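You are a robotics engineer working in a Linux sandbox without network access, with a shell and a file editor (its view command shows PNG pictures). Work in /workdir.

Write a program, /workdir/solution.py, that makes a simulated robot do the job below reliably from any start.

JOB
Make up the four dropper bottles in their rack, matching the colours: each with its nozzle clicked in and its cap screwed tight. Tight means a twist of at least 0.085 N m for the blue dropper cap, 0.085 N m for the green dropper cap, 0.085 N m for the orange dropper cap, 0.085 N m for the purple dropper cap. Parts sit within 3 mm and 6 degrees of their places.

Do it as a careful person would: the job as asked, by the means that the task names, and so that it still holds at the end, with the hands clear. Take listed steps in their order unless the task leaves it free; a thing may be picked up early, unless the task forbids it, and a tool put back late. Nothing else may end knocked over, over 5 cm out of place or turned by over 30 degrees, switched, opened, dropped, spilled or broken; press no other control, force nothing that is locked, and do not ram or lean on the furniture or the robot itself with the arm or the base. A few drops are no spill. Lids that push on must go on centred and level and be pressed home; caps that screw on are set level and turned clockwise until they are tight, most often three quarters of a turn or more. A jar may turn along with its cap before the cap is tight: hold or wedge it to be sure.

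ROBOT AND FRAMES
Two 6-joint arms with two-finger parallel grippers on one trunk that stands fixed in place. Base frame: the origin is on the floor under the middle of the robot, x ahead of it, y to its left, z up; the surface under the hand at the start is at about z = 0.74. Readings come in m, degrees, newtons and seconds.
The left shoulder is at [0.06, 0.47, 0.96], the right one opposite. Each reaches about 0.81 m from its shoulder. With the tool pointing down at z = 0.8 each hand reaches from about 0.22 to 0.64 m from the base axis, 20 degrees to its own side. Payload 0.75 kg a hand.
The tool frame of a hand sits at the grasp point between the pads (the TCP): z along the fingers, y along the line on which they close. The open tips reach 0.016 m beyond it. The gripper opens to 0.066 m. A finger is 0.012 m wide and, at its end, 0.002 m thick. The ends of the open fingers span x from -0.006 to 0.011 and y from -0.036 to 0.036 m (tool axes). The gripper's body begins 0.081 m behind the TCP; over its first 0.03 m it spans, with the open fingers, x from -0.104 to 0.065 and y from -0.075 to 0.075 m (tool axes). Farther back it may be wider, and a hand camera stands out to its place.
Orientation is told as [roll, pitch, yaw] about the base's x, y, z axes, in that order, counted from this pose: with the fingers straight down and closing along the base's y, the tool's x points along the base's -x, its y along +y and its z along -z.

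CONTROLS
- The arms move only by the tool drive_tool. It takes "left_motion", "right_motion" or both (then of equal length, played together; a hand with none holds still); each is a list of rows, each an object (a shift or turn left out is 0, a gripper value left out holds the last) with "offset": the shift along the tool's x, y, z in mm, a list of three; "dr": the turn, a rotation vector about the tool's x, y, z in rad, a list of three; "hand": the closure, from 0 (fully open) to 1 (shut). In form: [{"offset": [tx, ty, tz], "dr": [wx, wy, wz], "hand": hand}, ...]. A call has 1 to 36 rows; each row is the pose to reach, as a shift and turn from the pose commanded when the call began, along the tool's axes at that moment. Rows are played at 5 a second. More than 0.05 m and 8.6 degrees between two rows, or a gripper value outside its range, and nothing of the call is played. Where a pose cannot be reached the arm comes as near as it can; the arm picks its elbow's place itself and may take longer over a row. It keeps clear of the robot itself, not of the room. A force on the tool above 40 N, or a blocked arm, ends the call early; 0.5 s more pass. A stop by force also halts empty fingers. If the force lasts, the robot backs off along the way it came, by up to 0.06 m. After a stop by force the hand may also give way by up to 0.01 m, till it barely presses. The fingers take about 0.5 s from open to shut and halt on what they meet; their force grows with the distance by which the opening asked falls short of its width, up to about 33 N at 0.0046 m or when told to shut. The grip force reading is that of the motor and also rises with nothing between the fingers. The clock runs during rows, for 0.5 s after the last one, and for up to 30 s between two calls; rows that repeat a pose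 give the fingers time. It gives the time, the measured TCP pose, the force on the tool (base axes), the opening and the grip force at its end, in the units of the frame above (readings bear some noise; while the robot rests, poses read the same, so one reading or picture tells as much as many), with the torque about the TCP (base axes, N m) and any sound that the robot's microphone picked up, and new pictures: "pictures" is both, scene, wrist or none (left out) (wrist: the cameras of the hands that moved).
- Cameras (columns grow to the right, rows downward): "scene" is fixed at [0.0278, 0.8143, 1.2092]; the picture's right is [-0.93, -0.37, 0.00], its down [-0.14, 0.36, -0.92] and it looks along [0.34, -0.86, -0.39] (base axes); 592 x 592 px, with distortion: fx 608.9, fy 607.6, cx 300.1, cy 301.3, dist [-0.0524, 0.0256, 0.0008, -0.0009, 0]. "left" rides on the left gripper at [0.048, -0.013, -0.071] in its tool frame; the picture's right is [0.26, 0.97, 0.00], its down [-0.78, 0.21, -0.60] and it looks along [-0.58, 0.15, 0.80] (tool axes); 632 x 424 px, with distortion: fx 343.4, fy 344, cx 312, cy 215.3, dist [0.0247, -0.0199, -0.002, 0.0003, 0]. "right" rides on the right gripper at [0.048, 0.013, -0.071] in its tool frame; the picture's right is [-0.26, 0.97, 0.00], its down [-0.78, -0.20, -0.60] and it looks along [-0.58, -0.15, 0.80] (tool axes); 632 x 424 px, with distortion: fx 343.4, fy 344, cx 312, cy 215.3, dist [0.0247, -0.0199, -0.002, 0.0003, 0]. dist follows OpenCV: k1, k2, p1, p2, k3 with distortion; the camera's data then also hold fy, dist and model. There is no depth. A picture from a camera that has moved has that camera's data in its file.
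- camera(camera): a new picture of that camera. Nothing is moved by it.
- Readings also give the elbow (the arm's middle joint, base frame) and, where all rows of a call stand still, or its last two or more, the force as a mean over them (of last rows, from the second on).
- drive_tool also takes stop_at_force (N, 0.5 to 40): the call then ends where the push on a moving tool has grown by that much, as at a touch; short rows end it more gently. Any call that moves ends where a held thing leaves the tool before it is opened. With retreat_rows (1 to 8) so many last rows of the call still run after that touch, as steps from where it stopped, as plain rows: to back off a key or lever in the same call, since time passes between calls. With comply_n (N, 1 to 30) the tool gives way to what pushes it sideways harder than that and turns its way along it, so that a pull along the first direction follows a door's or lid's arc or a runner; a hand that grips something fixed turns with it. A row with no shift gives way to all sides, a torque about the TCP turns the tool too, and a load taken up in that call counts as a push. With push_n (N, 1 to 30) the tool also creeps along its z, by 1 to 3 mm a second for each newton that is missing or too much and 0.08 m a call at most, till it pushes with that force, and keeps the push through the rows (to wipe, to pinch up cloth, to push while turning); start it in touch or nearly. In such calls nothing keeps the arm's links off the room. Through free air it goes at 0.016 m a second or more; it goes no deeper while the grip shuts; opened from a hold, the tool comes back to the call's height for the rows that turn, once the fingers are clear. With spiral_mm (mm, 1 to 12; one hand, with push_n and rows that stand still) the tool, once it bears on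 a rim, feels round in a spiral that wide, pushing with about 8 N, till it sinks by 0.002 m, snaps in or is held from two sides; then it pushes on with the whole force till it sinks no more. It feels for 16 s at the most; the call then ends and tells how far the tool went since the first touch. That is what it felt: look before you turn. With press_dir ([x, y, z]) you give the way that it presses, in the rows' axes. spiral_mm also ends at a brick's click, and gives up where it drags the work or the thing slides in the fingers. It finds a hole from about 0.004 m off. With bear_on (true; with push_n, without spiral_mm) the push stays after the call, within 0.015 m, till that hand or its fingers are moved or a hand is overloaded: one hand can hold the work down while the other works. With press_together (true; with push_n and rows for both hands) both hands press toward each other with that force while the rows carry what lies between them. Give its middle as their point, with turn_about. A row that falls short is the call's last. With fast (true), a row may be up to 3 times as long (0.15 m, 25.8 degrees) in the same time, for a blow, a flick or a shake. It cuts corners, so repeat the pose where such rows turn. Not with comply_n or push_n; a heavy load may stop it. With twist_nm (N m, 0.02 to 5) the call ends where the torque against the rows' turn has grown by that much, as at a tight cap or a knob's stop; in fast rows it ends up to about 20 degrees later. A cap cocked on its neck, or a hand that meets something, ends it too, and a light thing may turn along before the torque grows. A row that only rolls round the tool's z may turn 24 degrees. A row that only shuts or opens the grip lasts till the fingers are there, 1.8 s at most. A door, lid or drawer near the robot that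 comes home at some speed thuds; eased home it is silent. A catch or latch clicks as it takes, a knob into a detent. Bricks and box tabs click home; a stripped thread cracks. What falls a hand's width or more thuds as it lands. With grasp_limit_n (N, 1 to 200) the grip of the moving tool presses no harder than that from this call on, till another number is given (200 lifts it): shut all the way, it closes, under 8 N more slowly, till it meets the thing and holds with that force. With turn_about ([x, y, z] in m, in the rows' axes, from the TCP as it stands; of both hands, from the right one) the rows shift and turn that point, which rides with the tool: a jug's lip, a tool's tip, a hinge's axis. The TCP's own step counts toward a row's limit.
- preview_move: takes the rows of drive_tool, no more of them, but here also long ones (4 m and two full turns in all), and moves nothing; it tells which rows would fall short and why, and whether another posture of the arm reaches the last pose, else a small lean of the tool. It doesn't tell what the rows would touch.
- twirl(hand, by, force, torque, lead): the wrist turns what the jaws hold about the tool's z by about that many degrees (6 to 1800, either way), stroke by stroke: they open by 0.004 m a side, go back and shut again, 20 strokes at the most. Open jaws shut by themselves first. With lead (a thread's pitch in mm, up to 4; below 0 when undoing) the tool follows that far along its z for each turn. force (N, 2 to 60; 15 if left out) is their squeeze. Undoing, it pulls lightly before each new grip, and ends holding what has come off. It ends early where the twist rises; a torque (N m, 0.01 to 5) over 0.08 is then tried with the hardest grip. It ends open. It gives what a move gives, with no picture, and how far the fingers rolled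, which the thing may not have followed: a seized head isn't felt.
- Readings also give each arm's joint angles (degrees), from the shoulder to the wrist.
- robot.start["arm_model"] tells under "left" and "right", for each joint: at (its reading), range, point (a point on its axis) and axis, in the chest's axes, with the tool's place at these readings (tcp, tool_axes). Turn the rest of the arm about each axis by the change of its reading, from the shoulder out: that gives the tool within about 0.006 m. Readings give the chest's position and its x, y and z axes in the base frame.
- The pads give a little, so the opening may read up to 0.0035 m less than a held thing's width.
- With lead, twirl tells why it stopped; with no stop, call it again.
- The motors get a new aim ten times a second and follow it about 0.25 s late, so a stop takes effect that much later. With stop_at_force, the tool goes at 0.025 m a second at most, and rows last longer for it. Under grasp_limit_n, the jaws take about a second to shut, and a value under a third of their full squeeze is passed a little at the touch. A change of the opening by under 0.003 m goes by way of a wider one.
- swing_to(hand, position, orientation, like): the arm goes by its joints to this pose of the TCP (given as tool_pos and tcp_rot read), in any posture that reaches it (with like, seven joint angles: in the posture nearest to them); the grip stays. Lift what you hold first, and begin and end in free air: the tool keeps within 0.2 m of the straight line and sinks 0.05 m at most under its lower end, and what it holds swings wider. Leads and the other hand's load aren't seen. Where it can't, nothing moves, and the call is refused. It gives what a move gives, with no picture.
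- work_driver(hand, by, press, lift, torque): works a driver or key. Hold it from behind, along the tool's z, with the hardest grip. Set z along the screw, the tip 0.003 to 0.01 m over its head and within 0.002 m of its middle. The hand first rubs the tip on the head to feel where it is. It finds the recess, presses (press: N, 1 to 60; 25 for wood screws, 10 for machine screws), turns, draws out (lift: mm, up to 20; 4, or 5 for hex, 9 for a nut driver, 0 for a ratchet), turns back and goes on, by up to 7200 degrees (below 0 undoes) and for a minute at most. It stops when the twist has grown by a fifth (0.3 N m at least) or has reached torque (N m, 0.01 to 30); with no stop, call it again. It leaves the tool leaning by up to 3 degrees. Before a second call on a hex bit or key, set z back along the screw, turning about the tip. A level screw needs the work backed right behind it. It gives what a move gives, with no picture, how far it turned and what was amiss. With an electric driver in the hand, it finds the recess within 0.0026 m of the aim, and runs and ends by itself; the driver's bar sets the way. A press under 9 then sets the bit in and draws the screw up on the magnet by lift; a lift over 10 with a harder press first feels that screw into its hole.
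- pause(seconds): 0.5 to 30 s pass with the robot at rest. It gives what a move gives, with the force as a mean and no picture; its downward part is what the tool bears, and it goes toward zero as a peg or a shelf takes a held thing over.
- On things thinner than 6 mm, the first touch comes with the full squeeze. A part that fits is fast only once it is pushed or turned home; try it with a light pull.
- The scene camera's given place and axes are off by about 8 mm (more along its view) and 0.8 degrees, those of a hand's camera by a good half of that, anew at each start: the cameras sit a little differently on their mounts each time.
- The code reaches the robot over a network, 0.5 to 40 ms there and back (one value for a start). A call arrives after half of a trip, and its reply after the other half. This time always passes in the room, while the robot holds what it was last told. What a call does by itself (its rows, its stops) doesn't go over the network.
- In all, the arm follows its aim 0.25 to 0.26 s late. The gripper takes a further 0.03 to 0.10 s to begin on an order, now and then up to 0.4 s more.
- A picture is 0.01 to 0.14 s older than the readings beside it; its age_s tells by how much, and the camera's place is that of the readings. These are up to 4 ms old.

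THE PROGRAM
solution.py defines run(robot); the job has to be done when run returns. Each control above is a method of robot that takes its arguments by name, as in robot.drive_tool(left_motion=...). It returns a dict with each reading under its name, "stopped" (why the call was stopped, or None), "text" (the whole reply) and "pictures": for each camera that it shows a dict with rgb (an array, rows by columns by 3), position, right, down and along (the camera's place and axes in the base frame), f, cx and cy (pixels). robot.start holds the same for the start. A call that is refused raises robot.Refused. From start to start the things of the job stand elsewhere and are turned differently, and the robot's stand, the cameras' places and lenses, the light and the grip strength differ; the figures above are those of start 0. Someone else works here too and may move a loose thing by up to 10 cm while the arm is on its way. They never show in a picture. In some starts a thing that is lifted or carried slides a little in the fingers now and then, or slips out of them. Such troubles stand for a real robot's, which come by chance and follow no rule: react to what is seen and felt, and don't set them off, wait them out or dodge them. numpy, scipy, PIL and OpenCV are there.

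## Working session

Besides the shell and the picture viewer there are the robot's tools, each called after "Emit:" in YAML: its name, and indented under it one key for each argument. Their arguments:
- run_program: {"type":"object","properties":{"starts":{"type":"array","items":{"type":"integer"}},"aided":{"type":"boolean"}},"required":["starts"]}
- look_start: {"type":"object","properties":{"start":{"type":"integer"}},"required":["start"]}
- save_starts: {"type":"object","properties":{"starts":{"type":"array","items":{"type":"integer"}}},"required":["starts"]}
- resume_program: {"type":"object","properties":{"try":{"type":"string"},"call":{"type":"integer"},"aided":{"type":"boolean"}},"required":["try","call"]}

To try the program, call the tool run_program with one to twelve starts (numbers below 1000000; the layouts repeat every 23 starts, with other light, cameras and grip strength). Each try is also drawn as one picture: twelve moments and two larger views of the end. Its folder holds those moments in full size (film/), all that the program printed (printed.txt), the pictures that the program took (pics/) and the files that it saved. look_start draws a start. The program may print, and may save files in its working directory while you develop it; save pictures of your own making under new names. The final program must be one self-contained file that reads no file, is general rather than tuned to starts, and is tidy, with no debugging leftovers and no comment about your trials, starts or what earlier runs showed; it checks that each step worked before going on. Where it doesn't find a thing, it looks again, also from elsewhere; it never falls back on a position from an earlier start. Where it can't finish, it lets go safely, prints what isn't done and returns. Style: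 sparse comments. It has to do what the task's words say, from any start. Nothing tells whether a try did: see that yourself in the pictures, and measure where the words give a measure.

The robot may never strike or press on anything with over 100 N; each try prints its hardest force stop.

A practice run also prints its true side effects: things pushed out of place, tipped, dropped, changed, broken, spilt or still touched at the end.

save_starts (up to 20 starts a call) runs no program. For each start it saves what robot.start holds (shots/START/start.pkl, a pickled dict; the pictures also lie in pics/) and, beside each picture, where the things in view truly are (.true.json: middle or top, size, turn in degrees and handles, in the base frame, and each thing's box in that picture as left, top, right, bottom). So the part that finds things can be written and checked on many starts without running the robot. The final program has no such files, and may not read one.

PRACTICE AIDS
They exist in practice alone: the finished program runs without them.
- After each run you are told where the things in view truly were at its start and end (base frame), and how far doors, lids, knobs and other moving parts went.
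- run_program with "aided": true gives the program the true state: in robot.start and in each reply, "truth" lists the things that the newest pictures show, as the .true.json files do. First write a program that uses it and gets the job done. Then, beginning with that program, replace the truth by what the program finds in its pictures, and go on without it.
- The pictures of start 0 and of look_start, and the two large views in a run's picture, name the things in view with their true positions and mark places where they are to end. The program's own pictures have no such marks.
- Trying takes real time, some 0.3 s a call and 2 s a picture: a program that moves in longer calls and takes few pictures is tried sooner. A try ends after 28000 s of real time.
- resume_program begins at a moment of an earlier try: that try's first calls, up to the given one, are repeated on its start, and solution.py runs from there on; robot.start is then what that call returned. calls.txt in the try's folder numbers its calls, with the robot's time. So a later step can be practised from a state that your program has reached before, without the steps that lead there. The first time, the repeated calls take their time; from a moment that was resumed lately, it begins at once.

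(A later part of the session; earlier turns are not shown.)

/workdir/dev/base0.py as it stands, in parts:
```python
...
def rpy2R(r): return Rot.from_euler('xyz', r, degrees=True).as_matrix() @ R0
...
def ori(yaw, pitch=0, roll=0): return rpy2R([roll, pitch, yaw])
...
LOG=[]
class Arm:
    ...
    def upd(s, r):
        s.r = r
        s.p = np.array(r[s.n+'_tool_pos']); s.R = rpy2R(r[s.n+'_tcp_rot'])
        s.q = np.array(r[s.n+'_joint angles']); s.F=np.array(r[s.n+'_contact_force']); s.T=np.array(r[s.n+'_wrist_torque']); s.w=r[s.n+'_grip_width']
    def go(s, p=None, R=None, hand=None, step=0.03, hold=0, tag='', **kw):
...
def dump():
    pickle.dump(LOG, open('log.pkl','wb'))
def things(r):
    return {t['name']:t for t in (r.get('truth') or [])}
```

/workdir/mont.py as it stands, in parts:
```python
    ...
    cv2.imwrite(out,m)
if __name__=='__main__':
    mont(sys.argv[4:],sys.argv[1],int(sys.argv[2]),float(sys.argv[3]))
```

View /workdir/v/m.png

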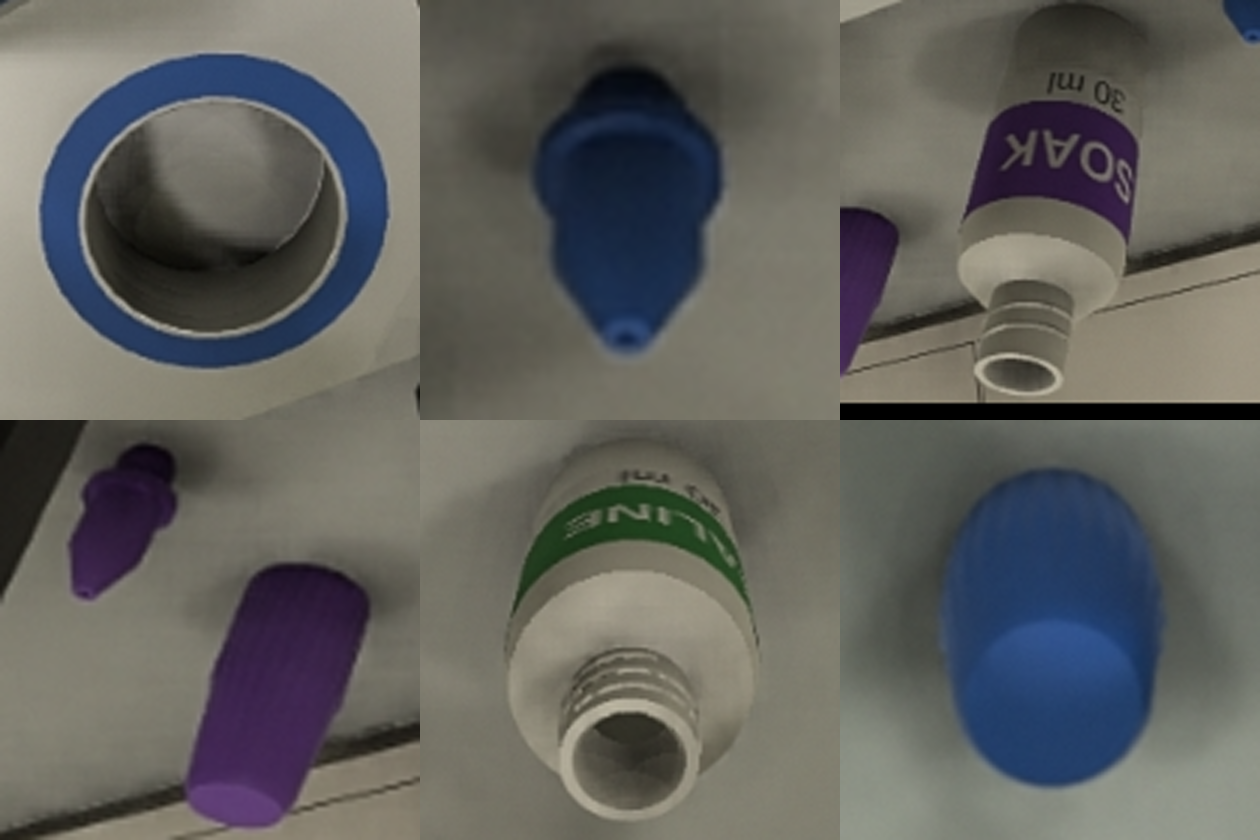

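```bash
cd /workdir && cat > dev/kin0.py <<'E'
def fk_nom(model, q):
    R=np.eye(3); t=np.zeros(3); pts=[]; axs=[]
    for j in range(7):
        a=np.array(model['axis'][j]); p=np.array(model['point'][j])+[0,0,0.96]
        pts.append(R@p+t); axs.append(R@a)
        if np.linalg.norm(a)<0.5: continue
        Rj=Rot.from_rotvec(a/np.linalg.norm(a)*np.radians(q[j]-model['at'][j])).as_matrix()
        t=R@(p-Rj@p)+t; R=R@Rj
    return R@(np.array(model['tcp'])+[0,0,0.96])+t, R@np.array(model['tool_axes']).T, pts, axs
E
cat > dev/e2.py <<'E'
def run(robot):
    T=things(robot.start); rack=np.array(T['dropper rack']['centre'])
    rng=np.random.default_rng(1)
    arms={n:Arm(robot,n) for n in('left','right')}
    for n,sg in(('left',1),('right',-1)):
        arms[n].go([0.28,sg*0.42,1.0],ori(0),step=0.04)
    try:
      for n,sg in(('left',1),('right',-1)):
        A=arms[n]; sh=np.array([0.06,sg*0.47,0.96]); k=0
        for it in range(20000):
            p=np.array([rng.uniform(0.22,0.50),sg*rng.uniform(-0.12,0.45),rng.uniform(0.87,0.98)])
            az=np.arctan2(*(p-sh)[1::-1])
            tilt=rng.choice([0,0,rng.uniform(0,45)])
            R=Rot.from_euler('z',az).as_matrix()@Rot.from_euler('y',-tilt,degrees=True).as_matrix()@Rot.from_euler('x',rng.uniform(-25,25)*(rng.random()<.4),degrees=True).as_matrix()@ori(rng.uniform(-85,85))
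            w=p-0.2*R[:,2]
            if not 0.25<np.linalg.norm(w-sh)<0.595: continue
            c=p+R@[0.048,-sg*0.013,-0.071]
            d=R.T@(rack-c)
            u=np.array([sg*0.26,0.97,0])@d; v=np.array([-.78,sg*.21,-.6])@d; z=np.array([-.58,sg*.15,.8])@d
            if abs(u/z)>0.3 or not -0.45<v/z<0.0: continue
            if np.linalg.norm(Rot.from_matrix(A.cR.T@R).as_rotvec())>2.6: continue
            A.go(p,R,step=0.04,hold=1,pictures='wrist',tag='v'); k+=1
            if k>=24: break
        A.go([0.28,sg*0.42,1.0],ori(0),step=0.04)
    finally:
        LOG.append(dict(tag='start',r=robot.start)); dump()
E
cat dev/base0.py dev/kin0.py dev/e2.py > solution.py
cat dev/base0.py dev/kin0.py > b0.py
python3 -c "
from b0 import *
L=pickle.load(open('runs/004_start0/log.pkl','rb')); M=pickle.load(open('shots/0/start.pkl','rb'))['arm_model']
for e in L[::3]:
    r=e['r'];n=e['arm']; p,R,_,_=fk_nom(M[n],r[n+'_joint angles'])
    print(n,np.round((p-r[n+'_tool_pos'])*1000,1),np.round(np.degrees(Rot.from_matrix(R@rpy2R(r[n+'_tcp_rot']).T).as_rotvec()),2))
for e in L:
    for c,pic in e['r']['pictures'].items():
        if c=='scene': continue
        r=e['r'];R=rpy2R(r[c+'_tcp_rot']);print(c,R.T@(pic['position']-r[c+'_tool_pos']),R.T@pic['right'],R.T@pic['down'],R.T@pic['along'])
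"
```

```text
left [ 0.  -0.3  0.3] [-0.02 -0.04 -0.  ]
left [ 0.4 -0.1  0.6] [-0.   -0.06  0.1 ]
left [-0.1  0.1 -0.2] [-0.01  0.09  0.09]
left [ 0.  -0.1  0.1] [ 0.07 -0.05 -0.07]
left [ 0.1 -0.2 -0.1] [0.02 0.03 0.03]
left [-0.   0.3 -0.2] [ 0.15  0.01 -0.07]
left [ 0.3  0.1 -0.1] [ 0.05 -0.02  0.03]
left [ 0.  -0.  -0.2] [-0.05 -0.05  0.03]
left [0.  0.1 0.1] [0.01 0.05 0.04]
right [-0.1  0.1 -0.2] [-0.07 -0.    0.07]
right [-0.1  0.3  0. ] [ 0.05 -0.02  0.06]
left [ 0.0479 -0.0132 -0.0708] [0.2552 0.9669 0.    ] [-0.7761  0.2049 -0.5965] [-0.5768  0.1523  0.8026]
left [ 0.0479 -0.0132 -0.0709] [ 0.2555  0.9668 -0.0003] [-0.7762  0.205  -0.5963] [-0.5764  0.1524  0.8029]
left [ 0.0481 -0.0133 -0.0708] [ 0.2552  0.967  -0.0003] [-0.7765  0.2047 -0.5958] [-0.5761  0.1522  0.8031]
left [ 0.0482 -0.0132 -0.0709] [0.255  0.9669 0.0008] [-0.7762  0.2051 -0.5964] [-0.5768  0.1515  0.8027]
left [ 0.048  -0.0131 -0.0707] [0.2554 0.9668 0.0007] [-0.7764  0.2055 -0.5958] [-0.5761  0.1515  0.8032]
left [ 0.0482 -0.013  -0.0708] [ 0.2555  0.9668 -0.0011] [-0.7761  0.2045 -0.5966] [-0.5764  0.1534  0.8027]
right [ 0.0477  0.0123 -0.0709] [-0.2578  0.9662 -0.0006] [-0.775  -0.2072 -0.597 ] [-0.5768 -0.1533  0.8023]
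right [ 0.0479  0.0122 -0.0707] [-0.2573  0.9664  0.    ] [-0.7756 -0.2065 -0.5964] [-0.5763 -0.1534  0.8027]
right [ 0.0477  0.0124 -0.0706] [-0.2576  0.9662 -0.0009] [-0.7752 -0.2073 -0.5969] [-0.5768 -0.1531  0.8024]
right [ 0.0478  0.0125 -0.0707] [-0.2568  0.9665 -0.0013] [-0.7754 -0.2069 -0.5967] [-0.5768 -0.1522  0.8025]
```

Emit:
run_program:
  starts: [0,4,22]
  aided: true

```text
start 0: the program ran to its end; ended at 120 s after 52 calls; force stops 0; side effects: none; picture: runs/005_start0/film.png
truly, at the start (base frame, m): dropper rack middle [0.437, 0.019, 0.751], turned -90.0 degrees; blue dropper bottle middle [0.449, 0.397, 0.778], turned -154.0 degrees; green dropper bottle middle [0.281, 0.125, 0.774], turned 116.0 degrees; orange dropper bottle middle [0.408, 0.351, 0.778], turned -125.0 degrees; purple dropper bottle middle [0.513, 0.022, 0.774], turned -50.0 degrees; blue dropper nozzle middle [0.501, 0.07, 0.752], turned -162.0 degrees; blue dropper cap middle [0.352, -0.438, 0.758], turned -111.0 degrees; green dropper nozzle middle [0.313, -0.037, 0.752], turned -161.0 degrees; green dropper cap middle [0.551, -0.207, 0.758], turned -13.0 degrees; orange dropper nozzle middle [0.299, -0.139, 0.752], turned 22.0 degrees; orange dropper cap middle [0.316, 0.023, 0.758], turned -99.0 degrees; purple dropper nozzle middle [0.508, -0.071, 0.752], turned 35.0 degrees; purple dropper cap middle [0.551, -0.073, 0.758], turned -86.0 degrees; job tray middle [0.409, -0.291, 0.748], turned -88.0 degrees; leaflet middle [0.687, 0.007, 0.873], turned -88.0 degrees; job tray middle [0.422, 0.329, 0.746], turned -111.0 degrees
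truly, at the end (base frame, m): dropper rack middle [0.437, 0.019, 0.751], turned -90.0 degrees; green dropper bottle middle [0.281, 0.125, 0.774], turned 116.0 degrees; orange dropper bottle middle [0.347, 0.294, 0.759], turned -27.0 degrees; purple dropper bottle middle [0.513, 0.022, 0.774], turned -50.0 degrees; blue dropper nozzle middle [0.501, 0.07, 0.752], turned -162.0 degrees; blue dropper cap middle [0.352, -0.438, 0.758], turned -111.0 degrees; green dropper nozzle middle [0.313, -0.037, 0.752], turned -161.0 degrees; green dropper cap middle [0.551, -0.207, 0.758], turned -13.0 degrees; orange dropper nozzle middle [0.299, -0.139, 0.752], turned 22.0 degrees; orange dropper cap middle [0.316, 0.023, 0.758], turned -99.0 degrees; purple dropper nozzle middle [0.508, -0.071, 0.752], turned 35.0 degrees; purple dropper cap middle [0.551, -0.073, 0.758], turned -86.0 degrees; job tray middle [0.422, 0.329, 0.746], turned -111.0 degrees; job tray middle [0.409, -0.291, 0.748], turned -88.0 degrees
=86.6 right p=[ 0.3276 -0.1214  0.9541] err_mm=[ 0.6  1.  -5.7] erot=[-1.   0.1  0.1] F=[ 6.4  9.3 -0.2] T=[-0.06 -0.06  0.05] w=0.0663 ff=0.1 stop=None
v t=88.5 right p=[ 0.4763 -0.0907  0.9341] err_mm=[-0.2 -0.5  1.7] erot=[-0.   0.1 -0.2] F=[-15.2 -13.5  -3.3] T=[ 0.2  -0.08 -0.02] w=0.0663 ff=0.0 stop=None
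v t=90.1 right p=[ 0.4118 -0.1111  0.9306] err_mm=[ 1.5 -1.9 -8.4] erot=[-0.9  0.5 -0. ] F=[11.4 10.3 -0.6] T=[-0.09  0.25 -0.01] w=0.0663 ff=0.0 stop=None
v t=91.6 right p=[ 0.456  -0.0799  0.9751] err_mm=[ 0.4 -3.   0.3] erot=[-0.3  0.  -0.4] F=[ -8.7 -10.5  -3.1] T=[ 0.27 -0.12  0.05] w=0.0663 ff=0.0 stop=None
v t=93.4 right p=[ 0.4323 -0.0716  0.9072] err_mm=[1.1 0.7 2.2] erot=[-0.4 -0.3  0.5] F=[1.7 3.5 2.8] T=[-0.26  0.08  0.05] w=0.0663 ff=0.1 stop=None
v t=95.1 right p=[ 0.4402 -0.065   0.942 ] err_mm=[-1.3  0.5 -0.2] erot=[-0.1 -0.3  0.5] F=[-14.3 -14.5  -4.1] T=[ 0.14 -0.27  0.03] w=0.0663 ff=0.0 stop=None
v t=97.7 right p=[ 0.2896 -0.0944  0.906 ] err_mm=[ 2.  -1.2 -5.7] erot=[-1.  -0.1 -0.3] F=[ 6.4  9.  -3. ] T=[-0.21  0.2  -0.05] w=0.0663 ff=0.1 stop=None
v t=99.6 right p=[ 0.356  -0.008   0.9063] err_mm=[-0.1 -0.7 -0.2] erot=[-0.4 -0.3  0.2] F=[ -9.8 -15.2  -2.3] T=[ 0.15 -0.08 -0.02] w=0.0663 ff=0.1 stop=None
v t=101.2 right p=[ 0.3219 -0.0349  0.9483] err_mm=[ 3.1 -0.1 -9. ] erot=[-1.1 -0.2  0.1] F=[ 8.8 14.4 -0.3] T=[ 0.2  -0.16 -0.02] w=0.0663 ff=0.0 stop=None
v t=104.7 right p=[ 0.4077 -0.0477  0.9357] err_mm=[-1.5 -0.7  0.3] erot=[-0.4 -0.2 -0.2] F=[-11.1 -14.2  -2.9] T=[ 0.01  0.01 -0.05] w=0.0663 ff=0.1 stop=None
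v t=107.1 right p=[ 0.3421 -0.1061  0.8679] err_mm=[ 1.6 -2.2 -6.2] erot=[-0.9 -0.1  0. ] F=[ 4.1  7.2 -5.6] T=[-0.02 -0.05  0.02] w=0.0663 ff=0.0 stop=None
v t=108.8 right p=[ 0.3481 -0.1372  0.92  ] err_mm=[ 1.6  0.1 -2.6] erot=[-0.4 -0.2 -0.2] F=[ 5.6  8.4 -2.9] T=[0.17 0.17 0.12] w=0.0663 ff=0.0 stop=None
v t=112.8 right p=[ 0.3516 -0.0484  0.9166] err_mm=[-2.4 -3.3  0. ] erot=[-0.6 -0.5  0.4] F=[-5.8 -7.7  1.5] T=[-0.31  0.09  0.06] w=0.0663 ff=0.0 stop=None
v t=115.3 right p=[ 0.4035 -0.1567  0.9608] err_mm=[-1.3 -0.7  0.7] erot=[-0.  -0.2 -0.3] F=[-7.7 -4.1 -1.6] T=[ 0.22 -0.19 -0.06] w=0.0663 ff=0.0 stop=None
v t=117.3 right p=[ 0.4028 -0.0555  0.8748] err_mm=[-1.1 -3.1  0.5] erot=[-0.3 -0.1  0.2] F=[-7.9 -8.4  1.3] T=[-0.14  0.25  0.  ] w=0.0663 ff=0.0 stop=None
 t=120.0 right p=[ 0.2834 -0.4154  1.0011] err_mm=[3.4 4.6 1.1] erot=[ 0.7 -0.5  0.1] F=[7.3 2.  1. ] T=[ 0.18 -0.17 -0.06] w=0.0663 ff=0.0 stop=None

start 4: the program ran to its end; ended at 136 s after 52 calls; force stops 0; side effects: none; picture: runs/005_start4/film.png
truly, at the start (base frame, m): dropper rack middle [0.463, 0.049, 0.751], turned -90.0 degrees; blue dropper bottle middle [0.388, 0.194, 0.774], turned -1.0 degrees; green dropper bottle middle [0.545, 0.198, 0.774], turned 35.0 degrees; orange dropper bottle middle [0.446, 0.514, 0.774], turned 62.0 degrees; purple dropper bottle middle [0.307, 0.2, 0.774], turned -166.0 degrees; blue dropper nozzle middle [0.577, 0.024, 0.752], turned -136.0 degrees; blue dropper cap middle [0.462, -0.259, 0.762], turned 116.0 degrees; green dropper nozzle middle [0.34, -0.073, 0.752], turned 56.0 degrees; green dropper cap middle [0.365, 0.081, 0.758], turned 152.0 degrees; orange dropper nozzle middle [0.597, 0.103, 0.752], turned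 156.0 degrees; orange dropper cap middle [0.448, -0.116, 0.758], turned -164.0 degrees; purple dropper nozzle middle [0.6, -0.073, 0.752], turned -139.0 degrees; purple dropper cap middle [0.568, -0.248, 0.762], turned -69.0 degrees; job tray middle [0.475, 0.347, 0.746], turned -90.0 degrees; job tray middle [0.485, -0.277, 0.748], turned -74.0 degrees
truly, at the end (base frame, m): dropper rack middle [0.463, 0.049, 0.751], turned -90.0 degrees; blue dropper bottle middle [0.388, 0.194, 0.774], turned -1.0 degrees; green dropper bottle middle [0.545, 0.198, 0.774], turned 35.0 degrees; orange dropper bottle middle [0.446, 0.514, 0.774], turned 62.0 degrees; purple dropper bottle middle [0.307, 0.2, 0.774], turned -166.0 degrees; blue dropper nozzle middle [0.577, 0.024, 0.752], turned -136.0 degrees; blue dropper cap middle [0.462, -0.259, 0.762], turned 116.0 degrees; green dropper nozzle middle [0.34, -0.073, 0.752], turned 56.0 degrees; green dropper cap middle [0.365, 0.081, 0.758], turned 152.0 degrees; orange dropper nozzle middle [0.597, 0.103, 0.752], turned 156.0 degrees; orange dropper cap middle [0.448, -0.116, 0.758], turned -164.0 degrees; purple dropper nozzle middle [0.6, -0.073, 0.752], turned -139.0 degrees; purple dropper cap middle [0.568, -0.248, 0.762], turned -69.0 degrees; job tray middle [0.475, 0.347, 0.746], turned -90.0 degrees; job tray middle [0.485, -0.277, 0.748], turned -74.0 degrees
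t p=[ 0.3285 -0.1208  0.954 ] err_mm=[ 1.5  1.6 -5.8] erot=[-0.   0.2  0.3] F=[ 8.   9.9 -1.5] T=[ 0.21 -0.29  0.07] w=0.0661 ff=0.0 stop=None
v t=101.2 right p=[0.4065 0.0268 0.9273] err_mm=[ 1.2 -1.2  0.1] erot=[-0.1  0.2 -0.1] F=[-3.  -5.7  0.7] T=[-0.23  0.15 -0.03] w=0.0661 ff=0.0 stop=None
v t=104.3 right p=[ 0.41   -0.1077  0.9324] err_mm=[-0.3  1.5 -6.6] erot=[-0.6  0.9 -0. ] F=[10.7 11.7 -0.8] T=[-0.27  0.17 -0.03] w=0.0661 ff=0.1 stop=None
v t=105.9 right p=[ 0.4542 -0.0777  0.9756] err_mm=[-1.4 -0.8  0.8] erot=[ 0.3  0.5 -0.3] F=[ -9.5 -11.5  -3.9] T=[ 0.3  -0.13  0.05] w=0.0661 ff=0.1 stop=None
v t=109.6 right p=[0.3081 0.0055 0.914 ] err_mm=[ 0.2 -0.6 -7.9] erot=[-1.   0.5  0.2] F=[ 6.8 12.8 -3.1] T=[-0.19  0.18  0.03] w=0.0661 ff=0.0 stop=None
v t=112.3 right p=[ 0.4285 -0.073   0.906 ] err_mm=[-2.7 -0.7  1. ] erot=[ 0.3  0.5 -0.2] F=[-8.  -8.7 -1.2] T=[ 0.26 -0.14 -0.04] w=0.0661 ff=0.0 stop=None
v t=114.1 right p=[ 0.4405 -0.0645  0.9443] err_mm=[-1.   1.   2.1] erot=[ 0.1 -0.2  0.4] F=[-15.3 -15.7  -4.1] T=[ 0.17 -0.26  0.05] w=0.0661 ff=0.1 stop=None
v t=116.6 right p=[ 0.2882 -0.093   0.9064] err_mm=[ 0.6  0.2 -5.3] erot=[-0.5  0.4  0.1] F=[ 6.1  9.7 -3.4] T=[-0.22  0.24 -0.08] w=0.0661 ff=0.1 stop=None
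v t=118.5 right p=[ 0.3531 -0.0069  0.9083] err_mm=[-3.   0.4  1.8] erot=[0.1 0.  0.2] F=[-11.3 -16.7  -2.4] T=[ 0.28 -0.05 -0.09] w=0.0661 ff=0.1 stop=None
v t=121.3 right p=[ 0.408  -0.0463  0.932 ] err_mm=[-1.2  0.7 -3.4] erot=[-0.4  0.4 -0.1] F=[ -9.7 -12.   -5.1] T=[ 0.26 -0.21 -0.01] w=0.0661 ff=0.0 stop=None
v t=123.4 right p=[ 0.342  -0.1046  0.8686] err_mm=[ 1.5 -0.7 -5.5] erot=[-0.4  0.4 -0.4] F=[ 5.8  9.8 -4.9] T=[-0.25  0.11 -0.19] w=0.0661 ff=0.1 stop=None
v t=125.2 right p=[ 0.4831 -0.0513  0.9219] err_mm=[-1.4 -1.8  2.2] erot=[0.1 0.2 0.2] F=[-14.2 -12.2  -3.2] T=[ 0.12 -0.28  0.03] w=0.0661 ff=0.1 stop=None
v t=126.9 right p=[ 0.3496 -0.1356  0.9208] err_mm=[ 3.1  1.7 -1.8] erot=[-0.3  0.2 -0. ] F=[ 5.7  9.9 -3. ] T=[-0.15 -0.04 -0.26] w=0.0661 ff=0.0 stop=None
v t=130.9 right p=[ 0.3507 -0.0466  0.9176] err_mm=[-3.3 -1.5  1. ] erot=[-0.4 -0.   0.7] F=[-6.1 -8.3  0.7] T=[-0.33  0.09  0.07] w=0.0661 ff=0.1 stop=None
v t=133.4 right p=[ 0.4034 -0.1552  0.9613] err_mm=[-1.4  0.8  1.2] erot=[ 0.5  0.2 -0.4] F=[-11.   -7.9  -3.8] T=[ 0.29 -0.21 -0.1 ] w=0.0661 ff=0.1 stop=None
 t=135.5 right p=[ 0.283  -0.4172  0.9988] err_mm=[ 3.   2.8 -1.2] erot=[ 1.1 -0.1  0.3] F=[6.8 1.8 0.8] T=[ 0.17 -0.28 -0.01] w=0.0661 ff=0.2 stop=None

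start 22: the program ran to its end; ended at 131 s after 52 calls; force stops 0; side effects: none; picture: runs/005_start22/film.png
truly, at the start (base frame, m): dropper rack middle [0.416, 0.002, 0.751], turned -85.0 degrees; blue dropper bottle middle [0.521, 0.164, 0.774], turned 134.0 degrees; green dropper bottle middle [0.292, 0.25, 0.774], turned -4.0 degrees; orange dropper bottle middle [0.382, 0.463, 0.774], turned -168.0 degrees; purple dropper bottle middle [0.375, 0.25, 0.778], turned 48.0 degrees; blue dropper nozzle middle [0.556, -0.038, 0.752], turned -133.0 degrees; blue dropper cap middle [0.428, -0.247, 0.762], turned 76.0 degrees; green dropper nozzle middle [0.55, -0.172, 0.752], turned 85.0 degrees; green dropper cap middle [0.593, -0.388, 0.758], turned -128.0 degrees; orange dropper nozzle middle [0.261, 0.014, 0.752], turned -170.0 degrees; orange dropper cap middle [0.327, 0.047, 0.758], turned -106.0 degrees; purple dropper nozzle middle [0.547, -0.351, 0.752], turned -76.0 degrees; purple dropper cap middle [0.526, 0.061, 0.758], turned 120.0 degrees; job tray middle [0.425, 0.297, 0.746], turned -90.0 degrees; job tray middle [0.417, -0.261, 0.748], turned -90.0 degrees; leaflet middle [0.692, 0.061, 0.873], turned -94.0 degrees
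truly, at the end (base frame, m): dropper rack middle [0.416, 0.002, 0.751], turned -85.0 degrees; blue dropper bottle middle [0.521, 0.164, 0.774], turned 134.0 degrees; green dropper bottle middle [0.292, 0.25, 0.774], turned -4.0 degrees; orange dropper bottle middle [0.382, 0.463, 0.774], turned -168.0 degrees; blue dropper nozzle middle [0.556, -0.038, 0.752], turned -133.0 degrees; blue dropper cap middle [0.428, -0.247, 0.762], turned 76.0 degrees; green dropper nozzle middle [0.55, -0.172, 0.752], turned 85.0 degrees; green dropper cap middle [0.593, -0.388, 0.758], turned -128.0 degrees; orange dropper cap middle [0.327, 0.047, 0.758], turned -106.0 degrees; purple dropper nozzle middle [0.547, -0.351, 0.752], turned -76.0 degrees; purple dropper cap middle [0.526, 0.061, 0.758], turned 120.0 degrees; job tray middle [0.425, 0.297, 0.746], turned -90.0 degrees; job tray middle [0.417, -0.261, 0.748], turned -90.0 degrees
top=None
v t=89.8 right p=[ 0.2886 -0.0936  0.9082] err_mm=[ 1.  -0.4 -3.5] erot=[-0.4  0.5 -0.1] F=[ 6.3  8.6 -2.6] T=[-0.21  0.22 -0.06] w=0.066 ff=0.0 stop=None
v t=91.7 right p=[ 0.3539 -0.006   0.9081] err_mm=[-2.2  1.3  1.6] erot=[0.3 0.  0.1] F=[-10.7 -14.8  -1.6] T=[ 0.28 -0.09  0.01] w=0.066 ff=0.0 stop=None
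v t=93.2 right p=[ 0.3215 -0.0342  0.9475] err_mm=[ 2.7  0.6 -9.8] erot=[-0.7  0.6  0.1] F=[10.1 15.6 -0.9] T=[ 0.08 -0.12  0.03] w=0.066 ff=0.0 stop=None
v t=96.8 right p=[ 0.4076 -0.0457  0.9371] err_mm=[-1.6  1.3  1.7] erot=[ 0.2 -0.  -0.2] F=[-12.5 -15.1  -3.5] T=[ 0.26 -0.11  0.  ] w=0.066 ff=0.0 stop=None
v t=100.9 right p=[ 0.3728 -0.0127  0.9021] err_mm=[0.7 0.1 5.2] erot=[ 0.4 -0.1  0.2] F=[-0.1 -1.7  4.1] T=[-0.23  0.18  0.03] w=0.066 ff=0.1 stop=None
v t=104.6 right p=[ 0.3154 -0.0752  0.9293] err_mm=[ 1.5 -0.3 -7.3] erot=[-0.8  0.7 -0.7] F=[ 8.9 13.5 -0.1] T=[-0.3   0.07  0.  ] w=0.066 ff=0.1 stop=None
v t=107.0 right p=[ 0.3395 -0.103   0.8694] err_mm=[-1.   0.9 -4.7] erot=[-0.6  0.6 -0.2] F=[ 6.3  9.5 -3.5] T=[-0.27  0.08 -0.19] w=0.066 ff=0.1 stop=None
v t=108.7 right p=[ 0.3473 -0.136   0.9191] err_mm=[ 0.8  1.3 -3.5] erot=[-0.1  0.4 -0.2] F=[ 5.6  8.7 -4. ] T=[0.15 0.12 0.11] w=0.066 ff=0.1 stop=None
v t=112.6 right p=[ 0.3515 -0.047   0.9171] err_mm=[-2.5 -1.9  0.5] erot=[-0.1  0.1  0.1] F=[-4.9 -7.9  0.6] T=[-0.28  0.14  0.02] w=0.066 ff=0.1 stop=None
v t=114.3 right p=[ 0.2789 -0.0299  0.9472] err_mm=[-0.  -2.1  2.4] erot=[ 0.1 -0.1  0.1] F=[ -5.7 -12.6  -2.6] T=[ 0.23 -0.2   0.05] w=0.066 ff=0.1 stop=None
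v t=116.9 right p=[ 0.403  -0.1569  0.9612] err_mm=[-1.8 -0.9  1.1] erot=[ 0.1  0.1 -0.5] F=[-10.9  -7.4  -2.9] T=[ 0.07 -0.32 -0.04] w=0.066 ff=0.0 stop=None
v t=119.0 right p=[ 0.3802 -0.1057  0.9527] err_mm=[-1.8 -0.8  1.4] erot=[ 0.2  0.3 -0.3] F=[-2.5 -3.4  0.6] T=[-0.14  0.25 -0.06] w=0.066 ff=0.1 stop=None
v t=121.9 right p=[ 0.2875 -0.0257  0.9686] err_mm=[-0.7 -0.2  2. ] erot=[-0.   0.1  0.4] F=[ -5.5 -13.3  -2.9] T=[ 0.29 -0.07 -0.04] w=0.066 ff=0.2 stop=None
v t=125.7 right p=[ 0.3646 -0.1812  0.9111] err_mm=[-0.9  1.1 -3. ] erot=[0.  0.5 0.1] F=[ 6.3  6.9 -1.2] T=[-0.23  0.15  0.02] w=0.066 ff=0.1 stop=None
v t=127.6 right p=[ 0.3502 -0.0608  0.9305] err_mm=[-0.5 -0.9  0.8] erot=[0.2 0.1 0.2] F=[ -5.8 -12.3  -1.8] T=[ 0.2  -0.01  0.1 ] w=0.066 ff=0.1 stop=None
 t=130.9 right p=[ 0.2802 -0.4188  0.9992] err_mm=[ 0.2  1.2 -0.8] erot=[ 0.7 -0.1  0.2] F=[6.1 2.2 0.7] T=[-0.05 -0.3  -0.01] w=0.066 ff=0.1 stop=None
```

```bash
cd /workdir && cat > cal1.py <<'E'
from b0 import *
from scipy.optimize import least_squares
from scipy.ndimage import map_coordinates
COL=['blue','green','orange','purple']
HUE={'blue':(100,118),'green':(50,85),'orange':(3,19),'purple':(125,155)}
def K(pic): return np.array([[pic['f'],0,pic['cx']],[0,pic['fy'],pic['cy']],[0,0,1.]])
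def rays(pic,uv): 
    n=cv2.undistortPoints(np.asarray(uv,float).reshape(-1,1,2),K(pic),pic['dist']).reshape(-1,2)
    return np.c_[n,np.ones(len(n))]
def ring_edges(pic):
    rgb=pic['rgb']; hsv=cv2.cvtColor(rgb,cv2.COLOR_RGB2HSV); out={}
    f=rgb.astype(np.float32); gray=f.mean(2)
    for c in COL:
        m=((hsv[...,0]>=HUE[c][0])&(hsv[...,0]<=HUE[c][1])&(hsv[...,1]>80)&(hsv[...,2]>35)).astype(np.uint8)
        cs,h=cv2.findContours(m,cv2.RETR_CCOMP,cv2.CHAIN_APPROX_NONE); best=None
        for i,k in enumerate(cs):
            if h[0][i][3]<0 or len(k)<40: continue
            o=cs[h[0][i][3]]; a,b=cv2.contourArea(k),cv2.contourArea(o)
            if not .45<a/b<.8: continue
            if best is None or b>best[0]: best=(b,o,k)
        if best is None: continue
        (cx,cy),(a,b),an=cv2.fitEllipse(best[1]); an=np.radians(an); t=np.linspace(0,2*np.pi,60,endpoint=False)
        Rm=np.array([[np.cos(an),-np.sin(an)],[np.sin(an),np.cos(an)]])
        P=(np.c_[a/2*np.cos(t),b/2*np.sin(t)])@Rm.T+[cx,cy]; N=(np.c_[b*np.cos(t),a*np.sin(t)])@Rm.T; N/=np.linalg.norm(N,axis=1)[:,None]
        s=np.linspace(-2.5,3.5,25); ch={'blue':0,'green':0,'orange':2,'purple':1}[c]
        prof=map_coordinates(f[...,ch],[P[:,1,None]+N[:,1,None]*s,P[:,0,None]+N[:,0,None]*s],order=1)
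        g=np.clip(np.diff(prof,axis=1),0,None)**2; sm=(s[1:]+s[:-1])/2
        ok=prof[:,-1]-prof.min(1)>25
        e=(g*sm).sum(1)/(g.sum(1)+1e-9)
        out[c]=rays(pic,(P+N*e[:,None])[ok])
    return out
def campose(pic): return pic['position'],np.c_[pic['right'],pic['down'],pic['along']]
def load(run):
    L=pickle.load(open(run+'/log.pkl','rb')); st=L[-1]['r']; V=[]
    for e in L[:-1]:
        for c,pic in e['r']['pictures'].items():
            E=ring_edges(pic)
            if len(E)>=3: V.append(dict(arm=c,pic=pic,E=E,r=e['r'],e=e))
    return st,V
def resid(p,R,E,rack,yaw,sp,rad):
    u=np.array([np.cos(yaw),np.sin(yaw),0]); o=[]
    for c,r in E.items():
        d=r@R.T; t=(0.762-p[2])/d[:,2]; X=p+d*t[:,None]-rack-u*sp*(COL.index(c)-1.5)
        o.append((np.hypot(X[:,0],X[:,1])-rad)/t*343)
    return np.concatenate(o)
if __name__=='__main__':
  for run in ['runs/005_start0','runs/005_start4','runs/005_start22']:
    st,V=load(run); t=things(st)['dropper rack']; print(run,len(V))
    for v in V:
        p,R=campose(v['pic'])
        def f(x): return resid(p+x[:3],Rot.from_rotvec(x[3:6]).as_matrix()@R,v['E'],t['centre'],np.radians(t['yaw']),0.056,x[6])
        s=least_squares(f,[0,0,0,0,0,0,.0225],x_scale=[.001]*3+[.01]*3+[.001]); s=least_squares(f,s.x,loss='soft_l1',f_scale=.3,x_scale=[.001]*3+[.01]*3+[.001])
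        n=v['arm']; tp=np.array(v['r'][n+'_tool_pos']); Rt=rpy2R(v['r'][n+'_tcp_rot'])
        dt=p+s.x[:3]+Rot.from_rotvec(s.x[3:6]).apply(tp-p)-tp
        if run[-1]=='0': print(n[0],np.round(v['r'][n+'_joint angles']).astype(int),'dTCP',np.round(dt*1000,1),'rot',np.round(np.degrees(s.x[3:6]),1),'tool',np.round(np.degrees(Rt.T@s.x[3:6]),1),'rad %.2f rms %.2f'%(s.x[6]*1000,np.std(s.fun)),len(v['E']))
E
python3 cal1.py
```

```text
runs/005_start0 24
l [ 42  32   0  74   0  73 -40] dTCP [-7.4  0.4 -3. ] rot [-3.   1.4  1.8] tool [ 1.8 -2.8 -1.8] rad 20.67 rms 0.09 3
l [50 48  0 48  0 84 -8] dTCP [ -32.   -11.1 -119.7] rot [19.3 16.4 29.2] tool [  3.9  24.9 -29.3] rad 71.93 rms 19.32 3
l [46 21  0 88  0 72  2] dTCP [-8.3 -5.3 -3.4] rot [-2.9  1.5  1.8] tool [ 3.2 -0.9 -1.8] rad 20.69 rms 0.10 3
l [64 27  0 68 -7 85 39] dTCP [-6.2 -2.7 -8.3] rot [-2.1  2.6  0.9] tool [ 3.   1.5 -1. ] rad 20.67 rms 0.08 4
l [ 71  27   0  81 -24  78  36] dTCP [ -6.9   1.1 -11. ] rot [-1.6  2.9  1.4] tool [ 2.9  1.6 -1.3] rad 20.67 rms 0.14 4
l [ 44  29   0  76   0  75 -18] dTCP [-8.1 -2.  -3.7] rot [-3.   1.7  1.6] tool [ 2.9 -1.8 -1.6] rad 20.68 rms 0.11 3
l [ 57  11   0 124  40   4  38] dTCP [6.8 2.2 0.5] rot [-1.4  0.6  3.6] tool [ 0.7 -1.7 -3.4] rad 20.69 rms 0.11 4
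l [ 57  11   0 124  37   4  42] dTCP [6.8 2.  0.5] rot [-1.5  0.7  3.6] tool [ 0.7 -1.5 -3.6] rad 20.67 rms 0.11 4
l [ 41  22   0 107  24  47 -18] dTCP [-1.2 -3.6  2.3] rot [-2.4  0.7  3.2] tool [ 1.9 -2.  -3. ] rad 20.69 rms 0.12 3
l [54 29  0 91 19 53 19] dTCP [-0.3 -2.3  1.9] rot [-2.5  1.5  2.7] tool [ 2.8 -0.5 -2.7] rad 20.69 rms 0.10 3
l [ 48  21   0 104  22  49   6] dTCP [-0.2 -4.   1.8] rot [-2.5  1.1  3. ] tool [ 2.6 -1.1 -2.9] rad 20.67 rms 0.11 3
l [ 33  16   0 102  14  59 -50] dTCP [-4.6 -3.6 -1.5] rot [-3.   0.7  2.5] tool [ 0.9 -3.  -2.4] rad 20.66 rms 0.12 3
r [60 42  0 43 -1 95 40] dTCP [  8.3  -5.3 -15.3] rot [-2.2 -1.1  3.8] tool [ 2.4 -0.3 -3.8] rad 20.55 rms 0.07 4
r [56 42  0 48  0 91 63] dTCP [  5.2  -6.3 -14.1] rot [-2.3 -0.8  3.9] tool [ 2.1 -1.1 -3.9] rad 20.57 rms 0.07 3
r [66 40  0 51 -1 91 41] dTCP [ 11.7  -6.3 -14.9] rot [-2. -1.  4.] tool [ 2.3 -0.2 -4. ] rad 20.52 rms 0.07 3
r [ 56  52   0  43 -19  87 -38] dTCP [ 7.   2.6 -9.9] rot [-2.7 -0.2  3.7] tool [ 0.9  1.7 -4.1] rad 20.60 rms 0.10 3
r [ 53   9   0 101  -1  55 -31] dTCP [-812.9 -296.   -40.3] rot [-49.7  11.2 -19.4] tool [-2.2 53.  12.7] rad 1000.79 rms 12.59 3
r [ 42  48   0  38   0  94 -76] dTCP [  1.3   7.4 -14.2] rot [-1.7 -0.3  3.8] tool [-0.6  1.6 -3.8] rad 20.51 rms 0.08 3
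r [ 47  45   0  42   0  92 -27] dTCP [199.9 217.8 -72.2] rot [-5.2 41.6 -8.7] tool [-38.6  16.5   8.7] rad 234.55 rms 16.85 4
r [ 59   6   0 122  -2  18  39] dTCP [ 10.5   1.2 -13.3] rot [-3.  -2.1  4. ] tool [ 1.2  0.8 -5.2] rad 20.56 rms 0.16 3
r [58 44  0 52  0 85 37] dTCP [  7.7  -5.6 -12.8] rot [-2.1 -1.1  4. ] tool [ 2.4 -0.3 -4. ] rad 20.60 rms 0.08 3
r [ 58   4   0 127 -72  20  31] dTCP [ 979.4  331.9 -107.5] rot [ -0.1  62.8 -20.6] tool [-50.2  21.7  37.1] rad 882.63 rms 12.10 3
r [ 56  17   0 102  -1  30  66] dTCP [  6.1  -2.4 -16.3] rot [-3.1 -2.1  4.1] tool [ 1.5 -0.2 -5.3] rad 20.58 rms 0.08 4
r [50 33  0 79  0 55 38] dTCP [-131.7 -249.8  238.7] rot [-4.9 28.1 29.7] tool [ -6.3  32.3 -24.8] rad 316.91 rms 18.68 4
runs/005_start4 31
runs/005_start22 20
```

```bash
cd /workdir && cat > cal2.py <<'E'
from cal1 import *
import sys
def rodr(v): return cv2.Rodrigues(np.asarray(v,float))[0]
def goodviews(run):
    st,V=load(run); t=things(st)['dropper rack']; out=[]
    for v in V:
        p,R=campose(v['pic'])
        u=np.array([np.cos(np.radians(t['yaw'])),np.sin(np.radians(t['yaw'])),0])
        for c in list(v['E']):
            r=v['E'][c].mean(0)@R.T; X=p+r*(0.762-p[2])/r[2]
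            if np.linalg.norm((X-t['centre']-u*.056*(COL.index(c)-1.5))[:2])>0.05: del v['E'][c]
        if len(v['E'])<3: continue
        def f(x): return resid(p+x[:3],rodr(x[3:6])@R,v['E'],t['centre'],np.radians(t['yaw']),0.056,x[6])
        s=least_squares(f,[0,0,0,0,0,0,.0207],x_scale=[.001]*3+[.01]*3+[.001])
        if np.std(s.fun)>.3: continue
        v['sol']=s.x; v['J']=s.jac; v['cp']=p+s.x[:3]; v['cR']=rodr(s.x[3:6])@R
        out.append(v)
    return st,out
def fk(model,q):
    R=np.eye(3); t=np.zeros(3); pts=[]; axs=[]
    for j in (0,1,3,4,5,6):
        a=np.array(model['axis'][j]); p=np.array(model['point'][j])+[0,0,0.96]
        pts.append(R@p+t); axs.append(R@a)
        Rj=rodr(a/np.linalg.norm(a)*np.radians(q[j]-model['at'][j]))
        t=R@(p-Rj@p)+t; R=R@Rj
    return R@(np.array(model['tcp'])+[0,0,0.96])+t, R@np.array(model['tool_axes']).T, np.array(pts), np.array(axs)
def grav(p,R,pts,axs):
    ms=[(1,0.8,pts[1]*.4+pts[2]*.6),(2,0.4,(pts[2]+pts[3])/2),(3,0.3,(pts[3]+pts[4])/2),(4,0.15,(pts[4]+pts[5])/2),(5,0.65,p+R@[-0.01,0,-0.11])]
    return np.array([sum(axs[j]@np.cross(c-pts[j],[0,0,-9.81*m]) for k,m,c in ms if k>=j) for j in range(6)])
if __name__=='__main__':
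  D={run:goodviews(run) for run in ['runs/005_start0','runs/005_start4','runs/005_start22']}
  for mode in ['off','off+flex','off+flex+fr','off+flex+fr+sg','off+flex+fr+sg+base']:
   print('=====',mode)
   for run,(st,V) in D.items():
    t=things(st)['dropper rack']
    for v in V:
        n=v['arm']; p,R,pts,axs=fk(st['arm_model'][n],v['r'][n+'_joint angles']); v['pts']=pts; v['axs']=axs; v['g']=grav(p,R,pts,axs)
        F=np.array(v['r'][n+'_contact_force']); T=np.array(v['r'][n+'_wrist_torque'])
        v['fr']=np.array([axs[j]@(np.cross(p-pts[j],F)+T) for j in range(6)])
    NP=36
    def pose(v,x):
        y=x[4:4+NP] if v['arm']=='left' else x[4+NP:]
        dq=y[:6]+y[6:12]*v['g']+y[12:18]*v['fr']+y[24:30]*np.tanh(v['g']/0.1)
        p,R=campose(v['pic']); p=p+R@y[18:21]*.01; R=R@rodr(np.radians(y[21:24]))
        for j in range(5,-1,-1):
            Q=rodr(v['axs'][j]*np.radians(dq[j])); p=v['pts'][j]+Q@(p-v['pts'][j]); R=Q@R
        Q=rodr(np.radians(y[33:36])); p=v['pts'][1]+Q@(p-v['pts'][1])+y[30:33]*.01; R=Q@R
        return p,R
    sig=np.r_[[3]*6,[2 if 'flex' in mode else 1e-4]*6,[1 if 'fr' in mode else 1e-4]*6,[.5]*3,[.5]*3,[1 if 'sg' in mode else 1e-4]*6,[1 if 'base' in mode else 1e-4]*6]
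    def f(x,pr=True):
        o=[]
        for v in V:
            p,R=pose(v,x); E={c:r[::5] for c,r in v['E'].items()}
            o.append(resid(p,R,E,t['centre']+np.r_[x[:2]*.001,0],np.radians(t['yaw']+x[2]),x[3]*.001,x[3]*.001*v['sol'][6]/.056))
        return np.concatenate(o+([x[:3]/.3*2,x[4:]/np.r_[sig,sig]*2] if pr else []))
    x=np.zeros(4+2*NP); x[3]=56
    s=least_squares(f,x,max_nfev=15); x=s.x
    print(run,len(V),'rms px %.2f'%np.std(f(x,False)),'rack',x[:4].round(2))
    if mode in('off+flex+fr','off+flex+fr+sg+base'):
      for y in (x[4:4+NP],x[4+NP:]): print('  off',y[:6].round(1),'flex',y[6:12].round(2),'fr',y[12:18].round(2),'cam',y[18:24].round(2),'\n     sg',y[24:30].round(2),'base',y[30:].round(2))
E
time python3 cal2.py
```

```text
===== off
runs/005_start0 19 rms px 0.42 rack [-0.16 -0.52  0.21 57.93]
runs/005_start4 24 rms px 0.39 rack [ 0.51  1.    0.44 57.87]
runs/005_start22 15 rms px 0.72 rack [ 0.01 -0.13  0.53 58.2 ]
===== off+flex
runs/005_start0 19 rms px 0.22 rack [-0.01 -0.07 -0.15 57.89]
runs/005_start4 24 rms px 0.26 rack [ 0.12  0.19  0.36 57.75]
runs/005_start22 15 rms px 0.47 rack [-0.08  0.03  0.43 57.99]
===== off+flex+fr
runs/005_start0 19 rms px 0.19 rack [-0.02 -0.04 -0.18 57.91]
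  off [-1.2 -1.   0.9  3.6 -1.  -0.7] flex [ 0.    0.07  0.01  0.2  -0.03 -0.52] fr [ 0.03 -0.02  0.01 -0.01 -0.    0.14] cam [-0.22 -0.4  -0.83  0.   -0.08 -0.02] 
     sg [ 0. -0.  0. -0. -0. -0.] base [-0.  0.  0.  0. -0.  0.]
  off [ 0.3  1.3 -0.8 -1.4  0.8 -3.4] flex [-0.   -0.07  0.13 -1.06 -0.3   0.06] fr [ 0.02  0.   -0.01 -0.07  0.01  0.21] cam [-0.43  0.22  0.29  0.06 -0.17 -0.2 ] 
     sg [ 0.  0. -0. -0.  0.  0.] base [ 0.  0.  0. -0. -0.  0.]
runs/005_start4 24 rms px 0.21 rack [ 0.08  0.11  0.28 57.76]
  off [-0.   0.2  0.7 -0.3 -0.   1.5] flex [-0.   -0.08 -0.02 -0.36 -0.19 -0.12] fr [ 0.03  0.01 -0.   -0.07  0.    0.19] cam [-0.29  0.47  0.01 -0.14  0.28  0.19] 
     sg [-0.  0.  0. -0.  0. -0.] base [ 0. -0.  0. -0. -0.  0.]
  off [ 0.5 -0.5  0.3 -0.1 -1.3  0.5] flex [-0.    0.04  0.   -0.01 -0.16  0.28] fr [ 0.01 -0.01 -0.    0.24  0.02  0.18] cam [-0.13 -0.11 -0.04 -0.62  0.24  0.2 ] 
     sg [-0. -0.  0. -0.  0.  0.] base [-0. -0. -0.  0.  0.  0.]
runs/005_start22 15 rms px 0.37 rack [-0.05  0.    0.32 57.86]
  off [-1.5 -1.7  0.8  4.2  0.6 -0.4] flex [-0.    0.1   0.07  1.03 -0.11 -0.53] fr [-0.03  0.01  0.    0.04  0.05 -1.06] cam [ 0.16  0.38  0.15 -0.19 -0.04 -0.03] 
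     sg [ 0. -0.  0.  0. -0. -0.] base [ 0.  0.  0.  0. -0.  0.]
  off [-0.8 -0.4 -1.1  2.9  0.6 -0.8] flex [-0.   -0.04  0.53  0.47  0.08  0.02] fr [-0.02 -0.16  0.06  0.2  -0.06  0.12] cam [ 0.02  0.3  -0.14  0.11 -0.04 -0.06] 
     sg [-0. -0. -0.  0.  0.  0.] base [ 0. -0.  0. -0. -0. -0.]
===== off+flex+fr+sg
runs/005_start0 19 rms px 0.19 rack [-0.01 -0.04 -0.14 57.84]
runs/005_start4 24 rms px 0.20 rack [ 0.06  0.09  0.28 57.75]
runs/005_start22 15 rms px 0.36 rack [-0.05  0.    0.31 57.7 ]
===== off+flex+fr+sg+base
runs/005_start0 19 rms px 0.15 rack [ 0.   -0.   -0.06 58.  ]
  off [-1.1  0.1  0.3  3.5 -1.  -0.7] flex [-0.   -0.   -0.01 -0.33  0.16 -0.06] fr [ 0.01 -0.01  0.   -0.18  0.    0.15] cam [-0.21 -0.37 -0.67  0.13 -0.15 -0.07] 
     sg [-0.    0.01  0.03  0.09 -0.04 -0.11] base [-0.48  0.24  0.14  0.02 -0.34  0.12]
  off [ 0.5  0.5 -0.1 -1.3  0.9 -3.3] flex [-0.   -0.05  0.05 -0.13 -0.23 -0.  ] fr [-0.01 -0.01 -0.   -0.02  0.01  0.07] cam [-0.46  0.13  0.27 -0.04 -0.07 -0.12] 
     sg [-0.    0.06 -0.02 -0.09 -0.14 -0.  ] base [ 0.24 -0.01 -0.11 -0.4  -0.2   0.05]
runs/005_start4 24 rms px 0.14 rack [ 0.    0.    0.02 57.96]
  off [ 0.   0.1  0.6 -0.4 -0.1  1.5] flex [ 0.   -0.01  0.07  0.47  0.32  0.02] fr [ 0.01 -0.02 -0.    0.01  0.02  0.12] cam [-0.19  0.44 -0.07 -0.19  0.06  0.02] 
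     sg [ 0.    0.01  0.06 -0.06 -0.04  0.04] base [ 0.19 -0.18  0.39  0.01 -0.12 -0.  ]
  off [ 0.2  0.   0.1 -0.1 -1.3  0.4] flex [ 0.    0.01 -0.05  0.36 -0.06  0.04] fr [-0.01 -0.01  0.    0.21  0.   -0.03] cam [-0.1  -0.05 -0.03 -0.48  0.15  0.14] 
     sg [-0.    0.    0.01 -0.09  0.04  0.12] base [-0.38 -0.08 -0.11  0.24  0.05  0.03]
runs/005_start22 15 rms px 0.31 rack [-0.01 -0.    0.06 57.8 ]
  off [-0.6 -1.   0.9  4.1  0.4  0.1] flex [-0.    0.09  0.1   2.05  0.59 -0.13] fr [-0.03 -0.02  0.01  0.22  0.01 -0.84] cam [ 0.11  0.34  0.09 -0.27 -0.24 -0.19] 
     sg [ 0.   -0.12  0.1  -0.18 -0.14 -0.22] base [ 0.69  0.34  0.05 -0.24 -0.43  0.07]
  off [-0.6 -0.2 -0.2  2.8  0.2 -0.3] flex [ 0.   -0.04  0.3   0.18 -0.04  0.  ] fr [ 0.02 -0.06  0.05 -0.03 -0.03  0.1 ] cam [ 0.11  0.24 -0.02  0.06  0.01 -0.01] 
     sg [ 0.   -0.02 -0.02  0.21  0.18  0.01] base [ 0.07 -0.05  0.42  0.01 -0.   -0.07]
real	0m25.132s
user	0m34.346s
sys	0m0.311s
```

```bash
cd /workdir && cat > fr1.py <<'E'
from cal2 import *
import matplotlib; matplotlib.use('Agg')
import matplotlib.pyplot as plt
J6=[0,1,3,4,5,6]
def ik(model,p,R,q):
    q=np.array(q,float)
    for it in range(30):
        a,B,pts,axs=fk(model,q); e=np.r_[p-a,cv2.Rodrigues(R@B.T)[0].ravel()]
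        J=np.r_[np.cross(axs,a-pts).T,axs.T]
        q[J6]+=np.degrees(np.linalg.solve(J.T@J+1e-9*np.eye(6),J.T@e))
    return q
fig,ax=plt.subplots(3,6,figsize=(18,9))
for k,run in enumerate(['runs/005_start0','runs/005_start4','runs/005_start22']):
    L=pickle.load(open(run+'/log.pkl','rb')); st=L[-1]['r']
    for n in('left','right'):
        M=st['arm_model'][n]; rows=[]; prev=None
        for e in L[:-1]:
            if e['arm']!=n: continue
            q=np.array(e['r'][n+'_joint angles']); qc=ik(M,e['cp'],e['cR'],q)
            if prev is not None:
                pp=prev['cp']*.1+e['cp']*.9; w=cv2.Rodrigues(e['cR'].T@prev['cR'])[0].ravel()
                qb=ik(M,pp,e['cR']@rodr(w*.1),qc)
                p,R,pts,axs=fk(M,q); F=np.array(e['r'][n+'_contact_force']); T=np.array(e['r'][n+'_wrist_torque'])
                fr=np.array([axs[j]@(np.cross(p-pts[j],F)+T) for j in range(6)])
                rows.append(((qc-qb)[J6],(qc-q)[J6],fr,grav(p,R,pts,axs)))
            prev=e
        d,er,fr,g=map(np.array,zip(*rows))
        for j in range(6):
            ax[0,j].plot(np.clip(d[:,j],-3,3),er[:,j],'.'); ax[1,j].plot(er[:,j],fr[:,j],'.'); ax[2,j].plot(g[:,j],er[:,j],'.')
for a in ax.ravel(): a.grid()
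plt.tight_layout(); plt.savefig('v/m.png',dpi=75)
E
python3 fr1.py
```

```text
Traceback (most recent call last):
  File "/workdir/fr1.py", line 2, in <module>
    import matplotlib; matplotlib.use('Agg')
    ^^^^^^^^^^^^^^^^^
ModuleNotFoundError: No module named 'matplotlib'
```

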